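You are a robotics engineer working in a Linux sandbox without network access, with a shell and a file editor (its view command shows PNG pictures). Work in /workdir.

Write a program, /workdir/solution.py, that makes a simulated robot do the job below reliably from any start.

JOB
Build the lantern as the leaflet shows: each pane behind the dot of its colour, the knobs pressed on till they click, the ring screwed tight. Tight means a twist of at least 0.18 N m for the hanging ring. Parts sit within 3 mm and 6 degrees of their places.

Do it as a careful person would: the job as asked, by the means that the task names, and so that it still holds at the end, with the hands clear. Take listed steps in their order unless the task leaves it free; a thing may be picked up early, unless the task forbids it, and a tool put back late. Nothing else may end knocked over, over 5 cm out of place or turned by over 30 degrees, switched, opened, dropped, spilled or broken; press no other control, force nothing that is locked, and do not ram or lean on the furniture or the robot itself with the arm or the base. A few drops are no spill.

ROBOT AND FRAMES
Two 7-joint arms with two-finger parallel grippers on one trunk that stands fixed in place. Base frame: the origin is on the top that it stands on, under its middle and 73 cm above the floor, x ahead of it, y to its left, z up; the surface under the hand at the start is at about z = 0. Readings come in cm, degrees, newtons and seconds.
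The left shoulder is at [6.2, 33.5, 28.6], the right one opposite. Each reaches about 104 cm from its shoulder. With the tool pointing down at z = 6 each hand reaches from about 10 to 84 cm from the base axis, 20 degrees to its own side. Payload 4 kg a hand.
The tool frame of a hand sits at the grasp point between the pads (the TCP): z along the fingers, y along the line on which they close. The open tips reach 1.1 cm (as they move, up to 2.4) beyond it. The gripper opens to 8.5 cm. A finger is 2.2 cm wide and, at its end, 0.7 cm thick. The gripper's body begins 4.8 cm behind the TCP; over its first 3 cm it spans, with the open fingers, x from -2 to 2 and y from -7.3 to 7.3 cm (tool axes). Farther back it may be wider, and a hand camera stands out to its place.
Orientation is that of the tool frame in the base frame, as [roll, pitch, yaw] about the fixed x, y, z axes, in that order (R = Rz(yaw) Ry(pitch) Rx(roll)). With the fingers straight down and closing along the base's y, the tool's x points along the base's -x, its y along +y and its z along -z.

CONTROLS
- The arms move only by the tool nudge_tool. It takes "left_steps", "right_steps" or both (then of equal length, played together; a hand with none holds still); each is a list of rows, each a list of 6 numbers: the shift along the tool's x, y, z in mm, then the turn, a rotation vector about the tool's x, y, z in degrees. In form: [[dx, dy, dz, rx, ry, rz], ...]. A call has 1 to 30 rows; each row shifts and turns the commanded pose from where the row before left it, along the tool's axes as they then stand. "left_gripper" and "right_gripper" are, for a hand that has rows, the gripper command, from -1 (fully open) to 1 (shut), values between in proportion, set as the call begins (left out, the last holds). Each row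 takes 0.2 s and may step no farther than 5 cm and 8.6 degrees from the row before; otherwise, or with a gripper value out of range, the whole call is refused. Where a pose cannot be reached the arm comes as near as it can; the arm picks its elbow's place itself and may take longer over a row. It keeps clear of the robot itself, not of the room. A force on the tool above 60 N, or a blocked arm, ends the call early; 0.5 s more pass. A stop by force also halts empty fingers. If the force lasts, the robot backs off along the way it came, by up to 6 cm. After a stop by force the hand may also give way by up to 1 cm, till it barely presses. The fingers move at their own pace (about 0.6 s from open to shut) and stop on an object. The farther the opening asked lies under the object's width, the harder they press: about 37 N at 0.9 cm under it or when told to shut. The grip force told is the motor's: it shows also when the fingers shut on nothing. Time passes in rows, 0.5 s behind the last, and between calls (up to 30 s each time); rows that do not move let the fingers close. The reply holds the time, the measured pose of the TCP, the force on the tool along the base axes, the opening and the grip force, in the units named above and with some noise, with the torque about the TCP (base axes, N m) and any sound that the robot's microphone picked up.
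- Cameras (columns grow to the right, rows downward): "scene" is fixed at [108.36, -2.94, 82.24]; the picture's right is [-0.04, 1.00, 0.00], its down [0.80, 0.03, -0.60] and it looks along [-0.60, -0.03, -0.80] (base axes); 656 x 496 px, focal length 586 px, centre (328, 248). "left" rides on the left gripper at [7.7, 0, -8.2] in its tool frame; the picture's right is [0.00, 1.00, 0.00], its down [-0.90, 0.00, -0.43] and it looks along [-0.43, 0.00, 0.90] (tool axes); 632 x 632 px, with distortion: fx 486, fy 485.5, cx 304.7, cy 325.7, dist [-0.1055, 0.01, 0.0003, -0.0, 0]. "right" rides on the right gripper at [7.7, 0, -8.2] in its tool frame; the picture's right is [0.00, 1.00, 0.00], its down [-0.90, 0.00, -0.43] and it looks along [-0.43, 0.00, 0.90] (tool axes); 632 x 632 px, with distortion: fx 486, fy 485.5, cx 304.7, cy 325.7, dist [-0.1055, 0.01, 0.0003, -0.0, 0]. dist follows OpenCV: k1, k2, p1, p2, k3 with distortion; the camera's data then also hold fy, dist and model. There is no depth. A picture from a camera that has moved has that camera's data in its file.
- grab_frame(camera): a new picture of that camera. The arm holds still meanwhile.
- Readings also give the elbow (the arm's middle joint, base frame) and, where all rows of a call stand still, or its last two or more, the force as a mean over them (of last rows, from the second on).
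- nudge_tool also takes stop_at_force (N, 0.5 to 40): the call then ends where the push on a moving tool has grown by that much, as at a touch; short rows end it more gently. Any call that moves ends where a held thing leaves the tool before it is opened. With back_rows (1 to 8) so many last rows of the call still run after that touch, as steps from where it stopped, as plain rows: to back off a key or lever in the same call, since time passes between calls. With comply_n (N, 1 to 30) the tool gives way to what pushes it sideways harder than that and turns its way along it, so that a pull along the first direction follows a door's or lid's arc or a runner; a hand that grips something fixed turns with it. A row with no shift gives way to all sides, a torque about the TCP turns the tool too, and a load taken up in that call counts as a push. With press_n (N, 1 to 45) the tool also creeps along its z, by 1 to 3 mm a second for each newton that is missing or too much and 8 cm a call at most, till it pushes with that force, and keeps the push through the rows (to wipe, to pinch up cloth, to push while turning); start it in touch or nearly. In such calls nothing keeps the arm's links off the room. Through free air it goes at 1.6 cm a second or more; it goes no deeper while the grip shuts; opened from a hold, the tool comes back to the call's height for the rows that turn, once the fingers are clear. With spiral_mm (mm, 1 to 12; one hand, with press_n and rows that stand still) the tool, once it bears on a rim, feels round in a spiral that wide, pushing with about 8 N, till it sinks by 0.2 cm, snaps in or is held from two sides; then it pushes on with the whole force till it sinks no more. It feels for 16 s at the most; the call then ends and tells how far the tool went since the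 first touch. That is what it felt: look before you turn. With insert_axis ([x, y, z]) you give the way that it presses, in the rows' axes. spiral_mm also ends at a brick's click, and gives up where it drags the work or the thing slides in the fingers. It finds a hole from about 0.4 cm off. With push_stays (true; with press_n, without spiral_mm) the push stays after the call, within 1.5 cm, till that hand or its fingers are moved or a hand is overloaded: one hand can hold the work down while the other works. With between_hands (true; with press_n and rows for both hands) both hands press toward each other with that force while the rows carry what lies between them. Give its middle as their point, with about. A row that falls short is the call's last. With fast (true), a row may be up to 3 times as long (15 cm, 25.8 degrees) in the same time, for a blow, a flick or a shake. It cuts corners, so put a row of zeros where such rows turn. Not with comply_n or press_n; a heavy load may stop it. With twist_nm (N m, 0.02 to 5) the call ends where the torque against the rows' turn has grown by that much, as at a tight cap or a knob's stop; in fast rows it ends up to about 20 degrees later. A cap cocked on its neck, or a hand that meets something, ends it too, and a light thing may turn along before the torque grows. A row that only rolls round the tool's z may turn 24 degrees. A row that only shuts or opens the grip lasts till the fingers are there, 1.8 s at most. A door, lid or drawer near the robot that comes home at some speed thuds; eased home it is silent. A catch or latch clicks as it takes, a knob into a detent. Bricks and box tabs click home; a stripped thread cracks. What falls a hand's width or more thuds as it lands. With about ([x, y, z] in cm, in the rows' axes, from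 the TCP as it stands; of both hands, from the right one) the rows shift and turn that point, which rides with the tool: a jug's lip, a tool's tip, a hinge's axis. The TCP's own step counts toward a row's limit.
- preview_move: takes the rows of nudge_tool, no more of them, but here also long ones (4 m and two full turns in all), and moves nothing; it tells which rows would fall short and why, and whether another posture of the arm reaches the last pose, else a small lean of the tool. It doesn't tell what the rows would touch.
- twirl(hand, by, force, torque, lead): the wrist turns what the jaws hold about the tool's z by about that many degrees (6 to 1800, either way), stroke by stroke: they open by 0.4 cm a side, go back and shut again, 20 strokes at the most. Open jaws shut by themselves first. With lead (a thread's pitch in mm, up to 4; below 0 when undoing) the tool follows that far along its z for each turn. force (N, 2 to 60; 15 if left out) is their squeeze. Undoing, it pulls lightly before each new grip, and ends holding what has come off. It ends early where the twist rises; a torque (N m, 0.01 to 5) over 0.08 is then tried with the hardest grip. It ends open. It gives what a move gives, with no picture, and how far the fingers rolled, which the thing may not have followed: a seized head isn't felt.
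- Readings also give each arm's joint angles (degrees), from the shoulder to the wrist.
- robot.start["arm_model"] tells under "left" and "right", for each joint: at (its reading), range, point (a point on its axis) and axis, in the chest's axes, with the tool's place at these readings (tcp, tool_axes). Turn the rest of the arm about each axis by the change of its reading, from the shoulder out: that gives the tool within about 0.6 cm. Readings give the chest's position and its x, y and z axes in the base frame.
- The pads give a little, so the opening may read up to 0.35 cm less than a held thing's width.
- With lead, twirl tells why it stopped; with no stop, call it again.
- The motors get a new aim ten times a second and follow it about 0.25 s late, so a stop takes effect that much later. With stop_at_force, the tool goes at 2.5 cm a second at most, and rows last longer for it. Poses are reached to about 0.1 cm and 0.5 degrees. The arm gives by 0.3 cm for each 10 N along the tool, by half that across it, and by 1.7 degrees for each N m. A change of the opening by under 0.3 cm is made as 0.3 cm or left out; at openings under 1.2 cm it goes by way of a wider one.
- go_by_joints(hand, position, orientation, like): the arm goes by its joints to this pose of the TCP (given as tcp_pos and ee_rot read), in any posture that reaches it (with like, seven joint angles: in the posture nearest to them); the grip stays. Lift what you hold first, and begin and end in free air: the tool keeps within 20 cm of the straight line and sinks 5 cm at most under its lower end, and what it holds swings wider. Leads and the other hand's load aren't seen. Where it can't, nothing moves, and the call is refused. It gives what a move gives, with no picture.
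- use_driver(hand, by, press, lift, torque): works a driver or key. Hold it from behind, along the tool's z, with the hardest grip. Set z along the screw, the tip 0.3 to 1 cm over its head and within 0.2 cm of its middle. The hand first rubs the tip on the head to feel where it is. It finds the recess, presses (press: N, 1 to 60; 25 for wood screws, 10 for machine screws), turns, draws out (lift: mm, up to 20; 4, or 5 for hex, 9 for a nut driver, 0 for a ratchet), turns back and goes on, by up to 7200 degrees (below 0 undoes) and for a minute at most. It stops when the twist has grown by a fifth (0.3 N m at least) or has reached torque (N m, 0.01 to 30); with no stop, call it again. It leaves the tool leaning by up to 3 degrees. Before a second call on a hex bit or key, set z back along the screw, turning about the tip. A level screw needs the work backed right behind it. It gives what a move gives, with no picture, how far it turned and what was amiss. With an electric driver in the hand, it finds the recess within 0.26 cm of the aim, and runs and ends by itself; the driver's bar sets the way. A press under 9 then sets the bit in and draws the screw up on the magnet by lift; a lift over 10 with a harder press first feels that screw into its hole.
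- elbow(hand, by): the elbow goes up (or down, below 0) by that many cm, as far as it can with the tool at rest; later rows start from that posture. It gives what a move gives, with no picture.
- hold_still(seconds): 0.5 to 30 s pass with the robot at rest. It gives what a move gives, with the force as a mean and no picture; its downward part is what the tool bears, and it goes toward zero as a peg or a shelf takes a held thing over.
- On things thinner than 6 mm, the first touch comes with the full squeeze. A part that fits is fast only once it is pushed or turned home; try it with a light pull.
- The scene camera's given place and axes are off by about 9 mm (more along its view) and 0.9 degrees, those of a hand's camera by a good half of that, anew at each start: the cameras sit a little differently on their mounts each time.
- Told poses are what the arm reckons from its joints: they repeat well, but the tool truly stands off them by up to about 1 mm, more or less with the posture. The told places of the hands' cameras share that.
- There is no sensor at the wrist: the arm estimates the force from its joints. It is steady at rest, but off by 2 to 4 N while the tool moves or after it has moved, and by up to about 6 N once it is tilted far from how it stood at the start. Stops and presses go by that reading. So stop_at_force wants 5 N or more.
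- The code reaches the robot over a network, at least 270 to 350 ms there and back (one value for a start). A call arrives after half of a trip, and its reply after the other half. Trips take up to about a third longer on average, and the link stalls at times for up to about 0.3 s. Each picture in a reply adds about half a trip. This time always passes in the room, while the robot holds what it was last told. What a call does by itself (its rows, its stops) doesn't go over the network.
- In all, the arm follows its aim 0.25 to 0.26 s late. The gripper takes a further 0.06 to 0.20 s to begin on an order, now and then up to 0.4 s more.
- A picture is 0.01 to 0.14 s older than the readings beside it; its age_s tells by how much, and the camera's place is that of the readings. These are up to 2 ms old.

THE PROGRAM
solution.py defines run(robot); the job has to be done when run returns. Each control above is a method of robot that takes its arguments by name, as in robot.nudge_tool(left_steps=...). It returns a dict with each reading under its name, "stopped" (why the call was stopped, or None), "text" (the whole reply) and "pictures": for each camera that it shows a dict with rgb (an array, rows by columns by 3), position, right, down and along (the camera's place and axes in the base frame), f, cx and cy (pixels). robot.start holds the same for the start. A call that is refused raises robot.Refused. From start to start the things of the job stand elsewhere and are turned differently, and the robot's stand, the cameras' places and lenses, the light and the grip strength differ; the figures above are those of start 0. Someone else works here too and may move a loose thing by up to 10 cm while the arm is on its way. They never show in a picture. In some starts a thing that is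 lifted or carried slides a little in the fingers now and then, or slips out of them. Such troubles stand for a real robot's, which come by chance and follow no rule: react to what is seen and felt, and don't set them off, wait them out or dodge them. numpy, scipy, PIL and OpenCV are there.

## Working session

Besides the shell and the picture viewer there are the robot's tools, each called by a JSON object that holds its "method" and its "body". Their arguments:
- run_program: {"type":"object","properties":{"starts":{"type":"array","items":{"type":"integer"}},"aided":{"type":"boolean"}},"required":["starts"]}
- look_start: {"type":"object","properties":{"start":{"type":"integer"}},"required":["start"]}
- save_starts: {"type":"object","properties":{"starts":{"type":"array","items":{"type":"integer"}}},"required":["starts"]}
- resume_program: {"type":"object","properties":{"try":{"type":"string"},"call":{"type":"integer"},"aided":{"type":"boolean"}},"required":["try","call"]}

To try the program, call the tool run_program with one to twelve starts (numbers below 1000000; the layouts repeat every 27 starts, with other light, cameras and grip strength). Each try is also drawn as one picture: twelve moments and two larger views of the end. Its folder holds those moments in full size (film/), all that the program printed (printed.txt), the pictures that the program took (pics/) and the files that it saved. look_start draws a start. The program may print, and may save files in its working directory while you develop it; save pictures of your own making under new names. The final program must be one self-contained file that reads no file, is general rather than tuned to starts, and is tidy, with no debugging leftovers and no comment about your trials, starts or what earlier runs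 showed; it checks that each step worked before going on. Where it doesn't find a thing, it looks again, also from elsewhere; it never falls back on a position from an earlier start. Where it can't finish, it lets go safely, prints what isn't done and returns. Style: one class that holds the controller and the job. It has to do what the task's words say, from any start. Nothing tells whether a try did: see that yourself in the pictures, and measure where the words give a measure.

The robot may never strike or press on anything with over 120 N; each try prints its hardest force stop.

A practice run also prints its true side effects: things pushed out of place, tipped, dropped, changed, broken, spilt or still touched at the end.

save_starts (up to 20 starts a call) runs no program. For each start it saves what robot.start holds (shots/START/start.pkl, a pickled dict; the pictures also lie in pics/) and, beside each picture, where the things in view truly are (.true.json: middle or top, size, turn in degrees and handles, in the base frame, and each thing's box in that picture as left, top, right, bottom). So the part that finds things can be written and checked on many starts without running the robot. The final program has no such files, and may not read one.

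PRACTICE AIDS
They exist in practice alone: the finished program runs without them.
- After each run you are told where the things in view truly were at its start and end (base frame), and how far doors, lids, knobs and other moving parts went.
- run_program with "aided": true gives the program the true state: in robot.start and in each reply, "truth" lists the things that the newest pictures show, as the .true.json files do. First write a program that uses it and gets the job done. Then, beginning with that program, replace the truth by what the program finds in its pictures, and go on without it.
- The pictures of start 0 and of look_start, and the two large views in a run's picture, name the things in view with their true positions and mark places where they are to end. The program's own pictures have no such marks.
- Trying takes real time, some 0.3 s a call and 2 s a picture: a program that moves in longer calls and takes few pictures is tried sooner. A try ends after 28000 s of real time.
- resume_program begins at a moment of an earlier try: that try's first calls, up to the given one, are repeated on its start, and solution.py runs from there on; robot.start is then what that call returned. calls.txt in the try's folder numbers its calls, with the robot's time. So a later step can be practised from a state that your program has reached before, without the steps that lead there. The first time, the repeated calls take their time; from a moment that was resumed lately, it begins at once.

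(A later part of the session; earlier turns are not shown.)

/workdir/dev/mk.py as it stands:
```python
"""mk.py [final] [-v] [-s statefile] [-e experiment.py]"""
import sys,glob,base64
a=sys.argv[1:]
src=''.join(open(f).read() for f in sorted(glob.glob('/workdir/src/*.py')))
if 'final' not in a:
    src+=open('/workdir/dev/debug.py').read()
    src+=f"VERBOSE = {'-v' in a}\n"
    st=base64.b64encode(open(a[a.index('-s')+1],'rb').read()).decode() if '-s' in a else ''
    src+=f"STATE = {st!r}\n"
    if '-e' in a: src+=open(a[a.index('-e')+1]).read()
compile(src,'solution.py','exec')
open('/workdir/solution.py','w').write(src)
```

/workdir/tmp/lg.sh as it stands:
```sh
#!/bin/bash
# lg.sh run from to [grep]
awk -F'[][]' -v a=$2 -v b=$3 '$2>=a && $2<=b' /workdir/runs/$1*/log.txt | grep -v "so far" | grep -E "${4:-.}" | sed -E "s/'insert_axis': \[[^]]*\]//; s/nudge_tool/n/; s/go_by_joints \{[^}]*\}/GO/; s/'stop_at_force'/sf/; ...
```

```bash
cd /workdir && W=150 tmp/lg.sh 036_start50017 0 900 "= sits|= hand_over|= turn_over|stopped|= locate_frame|= refind" | head -60; cat src/d_job.py
```

```text
[83] n {sf: 7.0} t 241.4 [45.25 -3.23 11.34] [179.9 16.1 -102.4] F [0.8 1.0 -0.2] T [-0.03 0.08 0.0] w 2.69 stopped in row 6 (left hand): FORCE
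[88] = sits candlestick True (45.11 -2.32 1.75 tilt 1.8 yaw -72.5 ax -75) q 0.61 views 1 off [0. 0.14 0.01] 
[115] = hand_over width 5.59 hold [0.04 0. 2.18] 
[124] n {sf: 7.0} t 368.3 [61.91 1.04 2.28] [-179.7 0.3 90.1] F [-1.6 -0.9 -0.2] T [0.09 -0.16 0.01] w 5.59 stopped in row 12 (right hand): FORCE
[161] = hand_over width 5.59 hold [0.02 0. 2.22] 
[169] n {sf: 7.0} t 508.7 [44.94 -2.33 9.45] [-179.8 -0.1 10.4] F [-1.0 -1.2 0.2] T [0.14 -0.13 -0.06] w 5.59 stopped in row 13 (right hand): FORCE
[172] = sits drip pan True (44.96 -2.33 7.09 tilt 0.4 yaw -169.0 ax -35) q 0.66 views 1 off [ 0.01 -0.01 0.05] 
[193] n {sf: 7.0} t 565.9 [44.76 -2.72 20.41] [-180.0 14.6 -131.9] F [0.6 2.0 2.2] T [-0.21 -0.1 -0.01] w 3.17 stopped in row 10 (left hand): FORCE
[196] = sits roof True (44.96 -2.48 13.88 tilt 0.4 yaw -12.5 ax 60) q 0.72 views 1 off [ 0.04 -0.05 0.07] 
[223] = hand_over width 4.27 hold [-0.02 0. 2.42] 
[229] n {sf: 7.0} t 672.6 [49.2 14.48 3.22] [-180.0 0.1 90.1] F [-0.8 -2.2 0.3] T [0.36 -0.1 -0.08] w 4.27 stopped in row 9 (right hand): FORCE
[267] n {sf: 7.0} t 793.3 [44.9 -2.5 21.34] [180.0 -1.8 -147.1] F [0.3 1.7 2.6] T [-0.27 0.02 0.11] w 4.15 stopped in row 11 (left hand): FORCE
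[274] = sits crown False (44.93 -2.52 18.46 tilt 1.8 yaw 176.2 ax 142) q 0.64 views 2 off [0.02 0.01 0.72] 
[302] = hand_over width 4.2 hold [0.03 0. 2.4 ] 
[311] n {sf: 7.0} t 921.5 [44.95 -2.54 20.38] [-179.6 0.2 -57.4] F [-0.2 0.9 1.5] T [-0.16 -0.12 0.18] w 4.15 stopped in row 14 (left hand): FORCE
[314] = sits crown True (44.89 -2.48 17.75 tilt 0.9 yaw 126.4 ax -66) q 0.60 views 1 off [0.01 0.02 0.02] 
[341] = hand_over width 5.16 hold [0.03 0. 2.17] 
[349] n {sf: 7.0} t 1030.2 [61.95 1.27 2.79] [179.9 0.0 -67.4] F [-0.2 -0.3 1.7] T [-0.07 -0.01 0.01] w 5.16 stopped in row 10 (right hand): FORCE
[388] n {sf: 7.0} t 1156.4 [44.88 -2.53 23.11] [-179.7 -0.3 10.3] F [0.3 1.7 1.4] T [-0.21 0.07 0.16] w 5.11 stopped in row 11 (left hand): FORCE
[395] = sits smoke hood False (44.88 -2.60 20.53 tilt 2.5 yaw 130.0 ax 89) q 0.63 views 2 off [-0.04 -0.07 0.38] 
[421] = hand_over width 5.21 hold [ 0. -0. 2.17] 
[430] n {sf: 7.0} t 1287.5 [44.92 -2.5 22.55] [179.9 0.0 10.1] F [-0.4 1.7 1.0] T [-0.21 -0.12 0.24] w 5.21 stopped in row 13 (left hand): FORCE
[433] = sits smoke hood True (44.86 -2.57 20.14 tilt 2.0 yaw -169.6 ax 24) q 0.86 views 1 off [-0.04 -0.02 0.02] 


# ---------------------------------------------------------------- the job

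TOUCH = 7.0
SURE = 0.5
ATTEMPTS = 14
SEARCHES = 5
WOUND = 140.0
SHOVE = 5.5
FINGER_TIP = grip(0.0, None, 0.0, 0.0, low=True)
LEANS = (0, 15, -15, 30, -30, 45, -45, 60, -60)


class LanternBuilder:
    """Finds the parts, fits them in the leaflet's order and checks each one. A step that goes wrong
    raises RuntimeError and is begun again from a new look."""

    def __init__(self, robot):
        self.robot, self.reading = robot, robot.start
        self.arms = {hand: read_arm(robot.start, hand) for hand in HANDS}
        self.mounts = {camera: np.eye(4) for camera in (*HANDS, 'scene')}
        self.tints = {camera: first_table_colour(robot.start['pictures'][camera]['rgb']) for camera in self.mounts}
        self.gains = {camera: TABLE_TINT / tint for camera, tint in self.tints.items()}
        self.hand = self.aimed = None
        self.table = SimpleNamespace(heights=np.full(GRID.shape[:2], 26.0))
        self.lookouts = []
        self.frame = None
        self.parts, self.holders = [], []
        self.loads = {}
        self.clicked = False
        self.doubts = []

    # ------------------------------------------------------------ what is where

    @property
    def arm(self):
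        return self.arms[self.hand]

    @property
    def tool(self):
        return self.tool_of(self.hand)

    @property
    def load(self):
        return self.loads.get(self.hand)

    @property
    def width(self):
        return self.reading[f'{self.hand}_grip_width']

    @property
    def joints(self):
        return np.array(self.reading[f'{self.hand}_joint angles'])

    def tool_of(self, hand):
        pose = shift(self.reading[f'{hand}_tcp_pos'])
        pose[:3, :3] = Rotation.from_euler('xyz', self.reading[f'{hand}_ee_rot'], degrees=True).as_matrix()
        return pose

    def fitted(self, kind=None):
        """The frame and the parts that sit in it, or those of one kind."""
        things = [self.frame] + [part for part in self.parts if part.seat] if self.frame else []
        return [thing for thing in things if kind is None or thing.kind is kind]

    def screens(self, *but):
        """The known things as (shape, pose) pairs, among them the other hand while it holds something."""
        for hand, load in self.loads.items():
            load.part.pose = self.tool_of(hand) @ load.hold
        things = [thing for thing in [self.frame, *self.parts] if thing and all(thing is not other for other in but)]
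        return ([(thing.kind, thing.pose) for thing in things if thing.pose is not None]
                + [(HOLDER, pose) for pose in self.holders]
                + [(gripper(load.width), self.tool_of(hand)) for hand, load in self.loads.items() if hand != self.hand])

    def obstacles(self, but=None):
        """Points that cover the known things."""
        return np.vstack([np.zeros((0, 3))] + [carry(pose, thing.skin) for thing, pose in self.screens(but)])

    def lantern_top(self):
        return max((carry(thing.pose, thing.kind.corners)[:, 2].max() for thing in self.fitted()), default=PIN_TOP)

    def update_floor(self):
        """Tells the arms how high their links have to stay over each place."""
        heights, points = self.table.heights.astype(np.float32), self.obstacles()
        np.maximum.at(heights, cells(points), points[:, 2])
        for arm in self.arms.values():
            arm.floor = cv2.dilate(heights, disc(4.5)) + LINK_RADIUS

    def nearest_hands(self, point):
        return sorted(HANDS, key=lambda hand: np.linalg.norm(self.arms[hand].shoulder - point))

    # ------------------------------------------------------------ moving

    def call(self, control, **arguments):
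        try:
            self.reading = getattr(self.robot, control)(**arguments)
        except self.robot.Refused as refusal:
            raise RuntimeError(f'a move was refused: {refusal}') from refusal
        sounds = self.reading['text'].partition('heard')[2].partition('\n')[0]
        self.clicked |= 'snap' in sounds or 'click' in sounds
        return self.reading['stopped']

    def play(self, rows, **options):
        """Plays rows with the working hand; returns why they stopped early, if they did."""
        for first in range(0, len(rows), 30):
            if self.call('nudge_tool', **{f'{self.hand}_steps': rows[first:first + 30]}, **options):
                break
        return self.reading['stopped']

    def glide(self, goal, pace, **options):
        """Moves straight toward a pose, keeping track of where the hand is told to be; tells whether
        the move was stopped."""
        offset = goal[:3, 3] - self.aimed[:3, 3]
        stopped = self.play(rows_between(self.aimed, goal, pace), **options)
        if stopped:
            goal = between(self.aimed, goal, (self.tool - self.aimed)[:3, 3] @ offset / (offset @ offset + 1e-9))
        astray = distance(goal, self.tool) > 0.4 or np.linalg.norm(difference(goal, self.tool)[1]) > 2
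        self.aimed = self.tool if astray else goal
        return bool(stopped)

    def feel(self, goal, force=TOUCH, pace=0.5):
        """Moves straight toward a pose until something resists; tells whether something did."""
        return self.glide(goal, pace, stop_at_force=force) or 'leant on' in self.reading['text']

    def move(self, goal, guarded=False):
        """Moves straight to a pose where nothing should be in the way."""
        if self.feel(goal, 10, 1.5) if guarded else self.glide(goal, 2.0):
            raise RuntimeError(f'something is in the way: {self.reading["stopped"] or "the arm touches it"}')

    def jaws(self, width):
        command = float(np.clip(1 - 2 * width / OPEN, -1, 1))
        self.play([STILL] * 3, **{f'{self.hand}_gripper': command})

    def carried(self):
        """The hand and its load as (shape, pose in the tool frame) pairs."""
        return [(gripper(self.width), np.eye(4))] + ([(self.load.part.kind, self.load.hold)] if self.load else [])

    def way_up(self, arm, tool, height, shapes):
        """Two poses that take shapes from a tool pose up to a height: straight up as far as the arm
        goes, then in toward the shoulder. None if it cannot."""
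        rise = max(0, height - min(carry(tool @ hold, thing.corners)[:, 2].min() for thing, hold in shapes))
        inward = -unit(wrist_from_shoulder(arm, tool) * [1, 1, 0])
        straight = (raised(tool, step) for step in np.linspace(rise, 0, math.ceil(rise / 2) + 1))
        pulled = (moved(tool, rise * Z + pull * inward) for pull in (0, 2, -2, 4, -4, 6, 8, 11, 14, 18, 23, 30))
        way = [next((pose for pose in poses if solve(arm, pose) is not None), None) for poses in (straight, pulled)]
        return None if way[1] is None else [tool if way[0] is None else way[0], way[1]]

    def is_clear(self, poses, shapes, points, margin):
        return all(gap(thing, pose @ hold, points) > margin
                   and headroom(thing, pose @ hold, self.table.heights) > margin
                   for pose in poses for thing, hold in shapes)

    def check_reach(self, goal):
        if solve(self.arm, goal) is None:
            raise RuntimeError('it is out of reach')

    def route(self, goal):
        """The lowest ways up from here and from a goal between which the joints can swing freely."""
        shapes, points = self.carried(), self.obstacles(self.load and self.load.part)
        for height in np.arange(self.lantern_top() + 3, 45, 4):
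            up, down = (self.way_up(self.arm, pose, height, shapes) for pose in (self.aimed, goal))
            if up and down:
                ends = solve(self.arm, up[1]), solve(self.arm, down[1])
                swing = [forward(self.arm, joints) for joints in np.linspace(*ends, 16)]
                if (all(links_clear(self.arm, joints) for _, _, joints in swing)
                        and self.is_clear([tool for tool, _, _ in swing], shapes, points, 2.0)):
                    return up, down
        raise RuntimeError('there is no free way for the arm')

    def swing(self, goal, joints, halvings=3):
        """Goes to a pose by the joints; a swing that is refused as too wide is made in halves."""
        rotation = Rotation.from_matrix(goal[:3, :3]).as_euler('xyz', degrees=True)
        try:
            stopped = self.call('go_by_joints', hand=self.hand, position=goal[:3, 3].tolist(),
                                orientation=rotation.tolist(), like=joints.tolist())
        except RuntimeError:
            if not halvings:
                raise
            halfway = (self.joints + joints) / 2
            self.swing(forward(self.arm, halfway)[0], halfway, halvings - 1)
            self.swing(goal, joints, halvings - 1)
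        else:
            self.aimed = self.tool if stopped else goal
            if stopped:
                raise RuntimeError(f'a swing was cut short: {stopped}')

    def travel(self, goal, width=None):
        """Takes the hand over everything to a pose; width is the opening with which it comes down."""
        self.check_reach(goal)
        up, down = self.route(goal)
        for pose in up:
            if distance(self.tool, pose) > 0.5:
                self.move(pose)
        self.swing(down[1], solve(self.arm, down[1]))
        if width is not None:
            self.jaws(width)
        for pose in (down[0], goal):
            if distance(self.tool, pose) > 0.5:
                self.move(pose, guarded=True)

    def park(self):
        side = np.sign(self.arm.shoulder[1])
        place = self.arm.shoulder * [1, 1, 0] + 33 * heading(42 * side) + 40 * Z
        self.travel(pose_of(place, heading(42 * side - 90), -Z))

    def use(self, hand):
        """Makes this the working hand. The other one goes out of its way, unless it holds something."""
        if self.hand not in (hand, None) and not self.load:
            self.park()
        if self.hand != hand:
            self.hand = hand
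            self.aimed = self.tool

    # ------------------------------------------------------------ looking

    def look(self, camera=None):
        camera = camera or self.hand
        picture = self.robot.grab_frame(camera=camera)['pictures'][camera]
        colour = table_colour(picture['rgb'], self.tints[camera])
        if colour is not None:
            self.gains[camera] = TABLE_TINT / colour
        told = pose_of(picture['position'], np.array(picture['down'], float), picture['along'])
        return SimpleNamespace(
            name=camera, rgb=picture['rgb'], gain=self.gains[camera], told=told, camera=told @ self.mounts[camera],
            focus=np.array([picture['f'], picture.get('fy', picture['f'])]), maps={},
            centre=np.array([picture['cx'], picture['cy']]), distortion=picture.get('dist', [0] * 5),
            screens=[(gripper(self.width).front, self.tool)] if camera == self.hand else [])

    def shown(self, thing, tool):
        """The share of a thing that the hand's camera would see with the tool at a pose."""
        camera, points = tool @ CAMERA_MOUNT, carry(thing.pose, [point for _, point in thing.kind.core])
        rays, local = np.linspace(camera[:3, 3], points, 30), carry(inverse(camera), points)
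        hidden = np.abs(local[:, :2]).max(axis=1) > 0.62 * local[:, 2]
        hidden |= np.any(rays[..., 2] < self.table.heights[cells(rays)] - 2, axis=0)
        riders = [(gripper(self.width).front, np.eye(4))] + self.carried()[1:]
        others = self.screens(thing, self.load and self.load.part)
        for screen, pose in others + [(rider, tool @ hold) for rider, hold in riders]:
            hidden |= behind(screen.body, carry(inverse(pose), camera[:3, 3]), carry(inverse(pose), points))
        return 1 - hidden.mean()

    def look_at(self, target, span, slope=75, sides=(), part=None):
        """A picture of a point from about this far and this steeply, if possible looking toward one of
        sides and with nothing in front of the part that is there."""
        options, points = [], self.obstacles(self.load and self.load.part)
        for pitch, yaw in itertools.product((slope, slope - 15, slope + 15), range(0, 360, 20)):
            along = math.cos(math.radians(pitch)) * heading(yaw) - math.sin(math.radians(pitch)) * Z
            tool = pose_of(target - span * along, heading(yaw), along) @ inverse(CAMERA_MOUNT)
            cost = strain(self.arm, tool)
            if cost < math.inf and self.is_clear([tool], self.carried(), points, 2.5):
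< truncated lines 273-798 >
...ain(self.arm, pose) < math.inf] + [hover],
                   key=lambda pose: min(self.shown(landmark, pose), 0.3))

    def aim(self, goals):
        """Brings the load just over one of the seats; returns the tool's pose on that seat."""
        part = self.load.part
        for _ in range(4):
            goal, pose = self.best_place(goals)
            part.goal, self.clicked = goal, False
            spin, before = inverse(self.place_of(goal)) @ pose, self.frame.pose
            hover = raised(pose @ inverse(self.load.hold), self.hover_height(goal))
            views = []
            self.travel(self.lookout(hover))
            for height in (goal.depth + 1.0, goal.depth + 0.3):
                views.append(self.look())
                self.check_hold(views[-1])
                if not self.track(views):
                    self.find_lantern()
                    break
                if distance(before, self.frame.pose) > 1.5 or angle(before[:3, 0], self.frame.pose[:3, 0]) > 5:
                    break
                tool = self.place_of(goal) @ spin @ inverse(self.load.hold)
                if len(views) == 1:
                    self.move(raised(tool, self.hover_height(goal)), guarded=True)
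                self.approach(raised(tool, height))
            else:
                return tool
        raise RuntimeError('the lantern does not stay put')

    def approach(self, tool):
        """Lowers the load to just over its place; if it hangs lower than it seemed, it is eased off again."""
        if self.feel(tool, 10, 1.5):
            self.move(raised(self.aimed, 0.6))

    def slide_on(self, goal, tool):
        """Lowers the load onto its seat, feeling round if it lands on a rim; returns how far it stays above it."""
        end = goal.host and self.load.way.early or -0.4
        self.feel(raised(tool, end), pace=0.25 if goal.depth < 5 else 0.45)
        if (self.tool - tool)[2, 3] > min(goal.caught, goal.depth - 0.13) and self.holding():
            self.press(8, spiral_mm=3)
            self.aimed = self.tool
            self.feel(raised(self.aimed, (tool - self.aimed)[2, 3] + end), pace=0.25)
        if not self.holding():
            raise RuntimeError('it has slipped out of the fingers')
        return (self.tool - tool)[2, 3]

    def press(self, force, rows=(STILL,) * 5, **options):
        """Presses straight down with a force while rows play; returns why they stopped early, if they did."""
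        return self.play(list(rows), press_n=force, insert_axis=(-self.tool[2, :3]).tolist(), **options)

    def lift_off(self):
        """Takes the hand up from what it has pressed on, which lets it find its commanded pose again."""
        self.play(rows_between(self.tool, raised(self.tool, 5), 2.0))
        self.aimed = self.tool

    # ------------------------------------------------------------ fastening

    def push_home(self, part, forces):
        """Presses on a part's top with the shut finger tips, harder and harder until it clicks; returns
        how high above its seat they leave it."""
        top, points = carry(part.pose, part.kind.top), self.obstacles(part)
        home = carry(self.place_of(part.goal), part.kind.top)[2]
        options, travel = [], max(0.0, top[2] - home) + 0.4
        for hand, yaw, lean in itertools.product(HANDS, range(0, 360, 30), (0, 10, -10, 20, -20)):
            tool = backed(pose_of(top, heading(yaw), -Z) @ turn(Y, lean), finger_reach(0))
            room = gap(gripper(0), raised(tool, -travel), points)
            if room > 0.1:
                cost = max(strain(self.arms[hand], raised(tool, height)) for height in (0, 6)) + abs(lean) / 15
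                swing = angle(tool[:3, 0], self.tool[:3, 0]) / 200 if hand == self.hand else 1.5
                options.append((cost + swing + float(ramp(room, 1.5, 0.0)), hand, tool))
        cost, hand, tool = min(options, key=lambda option: option[0], default=(math.inf, None, None))
        if cost == math.inf:
            raise RuntimeError('its top cannot be reached')
        self.use(hand)
        self.travel(raised(tool, 2), width=0)
        self.feel(raised(tool, -travel), pace=0.25)
        for force in forces:
            self.press_straight(force)
        height = carry(self.tool, gripper(0).tips)[:, 2].min() - home
        self.lift_off()
        return height

    def press_straight(self, force):
        """Presses down until something clicks. The arm bends under the load, so the hand steps aside from
        whatever pushes it sideways."""
        rows = [STILL] * 4
        for _ in range(5):
            if not self.clicked:
                self.press(force, rows)
                aside = heading(bearing(self.reading[f'{self.hand}_ft_force'])) @ self.tool[:3, :3]
                rows = [(1.5 * aside).tolist() + STILL[3:]] + [STILL] * 3

    def twist_borne(self):
        """Turns the ring on by small steps; returns by how much the torque drops when the jaws let it go."""
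        def torque():
            self.call('hold_still', seconds=0.5)
            return self.reading[f'{self.hand}_wrist_torque'][2]

        self.jaws(4.0)
        slack = torque()
        self.jaws(0)
        for _ in range(6):
            self.press(6, rolls(2.5, 2.5))
            if (loaded := torque()) > slack + 0.36:
                break
        self.jaws(4.0)
        return loaded - torque()

    def screw_tight(self):
        """Screws the held ring down, half a turn at a time, until it bears the twist asked for."""
        load, level = self.loads.pop(self.hand), self.tool[2, 3]
        self.press(6, rolls(WOUND - self.arm.spin * self.joints[6], 6), twist_nm=0.8)
        for _ in range(30):
            if self.arm.spin * self.joints[6] > WOUND - 20:
                level -= 0.05
                self.jaws(4.0)
                self.play([[0, 0, -10 * max(0.0, level - 0.6 - self.tool[2, 3]), 0, 0, 0]] + rolls(-180, 15))
            self.jaws(0)
            if self.width < 0.3:
                self.jaws(4.0)
                self.lift_off()
                raise RuntimeError('it has not caught the thread')
            stopped = self.press(6, rolls(WOUND - self.arm.spin * self.joints[6], 6.5), twist_nm=0.4)
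            if stopped and self.twist_borne() > 0.24 and self.twist_borne() > 0.24:
                break
        else:
            self.doubts.append('the ring did not get tight')
        load.part.pose = self.tool @ load.hold
        self.jaws(4.0)
        self.lift_off()

    def sits(self, part, views):
        """Finds a part on or over its seat, if it shows there; tells whether it sits right. It takes more
        than one picture to tell how high it is."""
        self.track(views or [self.look()])
        place = shift(self.place_of(part.goal)[:3, 3]) @ turn(Z, bearing(part.pose[:3, 0]))
        heights = np.arange(0, part.goal.depth + 0.3, 0.6) if len(views) > 1 else [0]
        slack = (0.3, 0.3, 0.5, 5, 5, 5) if len(views) > 1 else (0.2, 0.2, 0.05, 2, 2, 3)
        pose, quality = max((fit(views, part.kind, raised(place, height), slack, self.screens(part), reach=0.4)
                             for height in heights if views), key=lambda found: found[1], default=(None, 0.0))
        part.sure = quality > 0.35
        if part.sure:
            part.pose = pose
        return part.sure and distance(pose, place) < 0.35 and tilt(pose) < min(6, 30 / part.kind.top[2])

    def inspect(self, part):
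        """Looks from several sides whether a part sits on its seat."""
        top = carry(self.place_of(part.goal), part.kind.top)
        return self.sits(part, self.look_round(top, 27, 50, (60, -60), part))

    def secure(self, part, felt_home):
        """Checks a part that was let go on its seat, and presses it home where that is needed. A disc whose
        rim stays as high above the seat as its top stands out is upside down."""
        sits = felt_home and self.sits(part, [self.look()]) or self.inspect(part)
        if part.sure and part.kind is KNOB:
            for _ in range(2):
                if not self.clicked:
                    self.push_home(part, (24, 34, 44))
                    sits = self.clicked or self.inspect(part)
            if sits and not self.clicked:
                self.doubts.append('a knob did not click')
        elif part.sure and not sits and part.kind in (CANDLE, *PANES.values()):
            felt_home = abs(self.push_home(part, (18,))) < 0.2
            sits = self.inspect(part) or felt_home and part.sure and distance(part.pose, self.place_of(part.goal)) < 0.6
        place = self.place_of(part.goal)
        if not sits and part.sure and part.kind in (CANDLE, KNOB, RING) and distance(part.pose, place) < 0.6:
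            self.doubts.append(f'the {part.kind.name} may not be quite home')
        elif not sits:
            part.goal = None
            if part.sure and part.kind in DISCS and distance(part.pose, raised(place, 0.75)) < 0.42:
                part.pose = place @ on_head(part.kind.top[2])
            raise RuntimeError('it does not sit right')
        part.seat = part.goal
        part.pose = moved(place, (part.pose - place)[:3, 3] * [1, 1, 0]) if part.kind is CANDLESTICK else place

    # ------------------------------------------------------------ the steps

    def deliver(self, part, seats):
        """Takes a part to one of the seats and lets it go there, or moves it so that the next try can;
        tells whether it was felt to go all the way down."""
        if not part.sure:
            self.search(part)
        plan = len(part.tried) < 6 and self.choose(part, seats)
        if not plan:
            self.shove(part)
            return False
        self.take(part, plan)
        if plan.goals[0].onward is not None:
            self.hand_over(plan.goals)
        elif plan.goals is not seats:
            self.set_down(plan.goals)
            part.tried = []
            return False
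        for aside in (0, 0, 0.5, -0.5, 0.9, -0.9) if part.kind in PANES.values() else (0, 0, 0, 0):
            tool = self.aim(seats)
            if aside:
                tool = moved(tool, aside * self.place_of(part.goal)[:3, 0])
                self.move(moved(self.aimed, (tool - self.aimed)[:3, 3] * [1, 1, 0]), guarded=True)
            short = self.slide_on(part.goal, tool)
            if short < part.goal.caught:
                if part.kind is RING:
                    self.screw_tight()
                else:
                    self.release()
                return short < 0.35 or part.kind in (KNOB, RING)
            self.move(raised(self.aimed, 2))
        raise RuntimeError('it does not go onto its seat')

    def install(self, part, step):
        """One try at fitting a part; one that was last over its seat is looked for there."""
        self.update_floor()
        if not self.frame.sure:
            self.find_lantern()
        felt_home = not part.goal and self.deliver(part, self.seats_for(part, step))
        if part.goal:
            self.secure(part, felt_home)

    def refuges(self, part):
        """Where a held part may be put down: where it came from, in an empty holder or on a free spot."""
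        kind, loose = part.kind, [other.pose for other in self.parts if other is not part and other.pose is not None]
        if kind.holder is HOLDER:
            upright = [seat(None, kind, pose, toll=0.3) for pose in self.holders
                       if all(distance(pose, other) > 2 for other in loose)]
        else:
            upright = self.free_spots(self.hand, kind, part.origin, True)
        lying = [] if stands(part.origin) else self.free_spots(self.hand, kind, part.origin, False)
        return [seat(None, kind, part.origin)] + upright + lying

    def lay_aside(self):
        """Lowers the load as it is held until it touches the table at a free spot."""
        part = self.load.part
        for spot in self.free_spots(self.hand, part.kind, shift(part.pose[:3, 3]) @ turn(X, 90), False):
            tool = moved(self.aimed, (spot.pose - part.pose)[:3, 3] * [1, 1, 0])
            if strain(self.arm, tool) < math.inf:
                return self.travel(tool)

    def let_go(self):
        """Leaves the fingers empty: a part that is still in them is put back, or on a free spot."""
        for hand in list(self.loads):
            self.use(hand)
            part = self.load.part
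            for _ in range(2):
                if self.holding():
                    self.attempt(part.kind.name, self.set_down, self.refuges(part))
            if self.holding():
                self.attempt(part.kind.name, self.lay_aside)
                self.feel(raised(self.aimed, -60), pace=1.0)
                part.sure, part.goal = False, None
                self.release()
            elif self.load:
                part.pose, part.sure = self.tool @ self.loads.pop(hand).hold, False
                if part.goal and np.linalg.norm((part.pose - self.place_of(part.goal))[:2, 3]) > 2.5:
                    part.goal = None

    def seats_for(self, part, step):
        taken = [id(other.goal) for other in self.parts if other is not part]
        return [place for place in SEATS if place.step == step and place.kind is part.kind and id(place) not in taken]

    def turn_of(self, part):
        """The order within a step: parts that lie go first, then the nearest; troublesome ones wait."""
        if part.pose is None:
            return True, part.tries // 3, True, math.inf
        reach = min(np.linalg.norm(arm.shoulder - part.pose[:3, 3]) for arm in self.arms.values())
        return not part.goal, part.tries // 3, stands(part.pose), reach

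    def attempt(self, subject, action, *arguments):
        """Carries out an action; tells whether it ran to its end, and prints why if it did not."""
        try:
            action(*arguments)
        except Exception as trouble:
            print(f'{subject}: {trouble}')
            return False
        return True

    def build(self):
        """Fits the parts step by step, as far as that can be done."""
        for step in sorted({place.step for place in SEATS}):
            while waiting := [part for part in self.parts if not part.seat and self.seats_for(part, step)]:
                part = min(waiting, key=self.turn_of)
                part.tries += 1
                if part.tries > ATTEMPTS or part.misses >= SEARCHES:
                    return
                if not self.attempt(part.kind.name, self.install, part, step):
                    self.attempt('letting go', self.let_go)

    def run(self):
        if any(self.attempt('survey', self.survey) for _ in range(3)):
            self.build()
        self.attempt('standing back', self.park)
        missing = [part.kind.name for part in self.parts if not part.seat] if self.parts else ['all parts']
        for doubt in self.doubts:
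            print(f'Not sure: {doubt}.')
        print(f'Not fitted: {", ".join(missing)}.' if missing else 'All parts are fitted.')


def run(robot):
    LanternBuilder(robot).run()
```

```bash
cd /workdir && python3 dev/mk.py final && cp solution.py tmp/final_037.py && wc solution.py && grep -nE "open\(|pickle|truth|import |print\(" solution.py && python3 -m pyflakes solution.py; tail -5 solution.py; ls runs | grep -E "5002[4-9]|5003[0-9]"
```

```text
 1910 11931 98861 solution.py
7:import functools
8:import itertools
9:import math
10:from types import SimpleNamespace
12:import cv2
13:import numpy as np
14:from scipy import ndimage
15:from scipy.spatial import ConvexHull
16:from scipy.spatial.transform import Rotation
1884:            print(f'{subject}: {trouble}')
1905:            print(f'Not sure: {doubt}.')
1906:        print(f'Not fitted: {", ".join(missing)}.' if missing else 'All parts are fitted.')
        print(f'Not fitted: {", ".join(missing)}.' if missing else 'All parts are fitted.')


def run(robot):
    LanternBuilder(robot).run()
python3.13: No module named pyflakes
```

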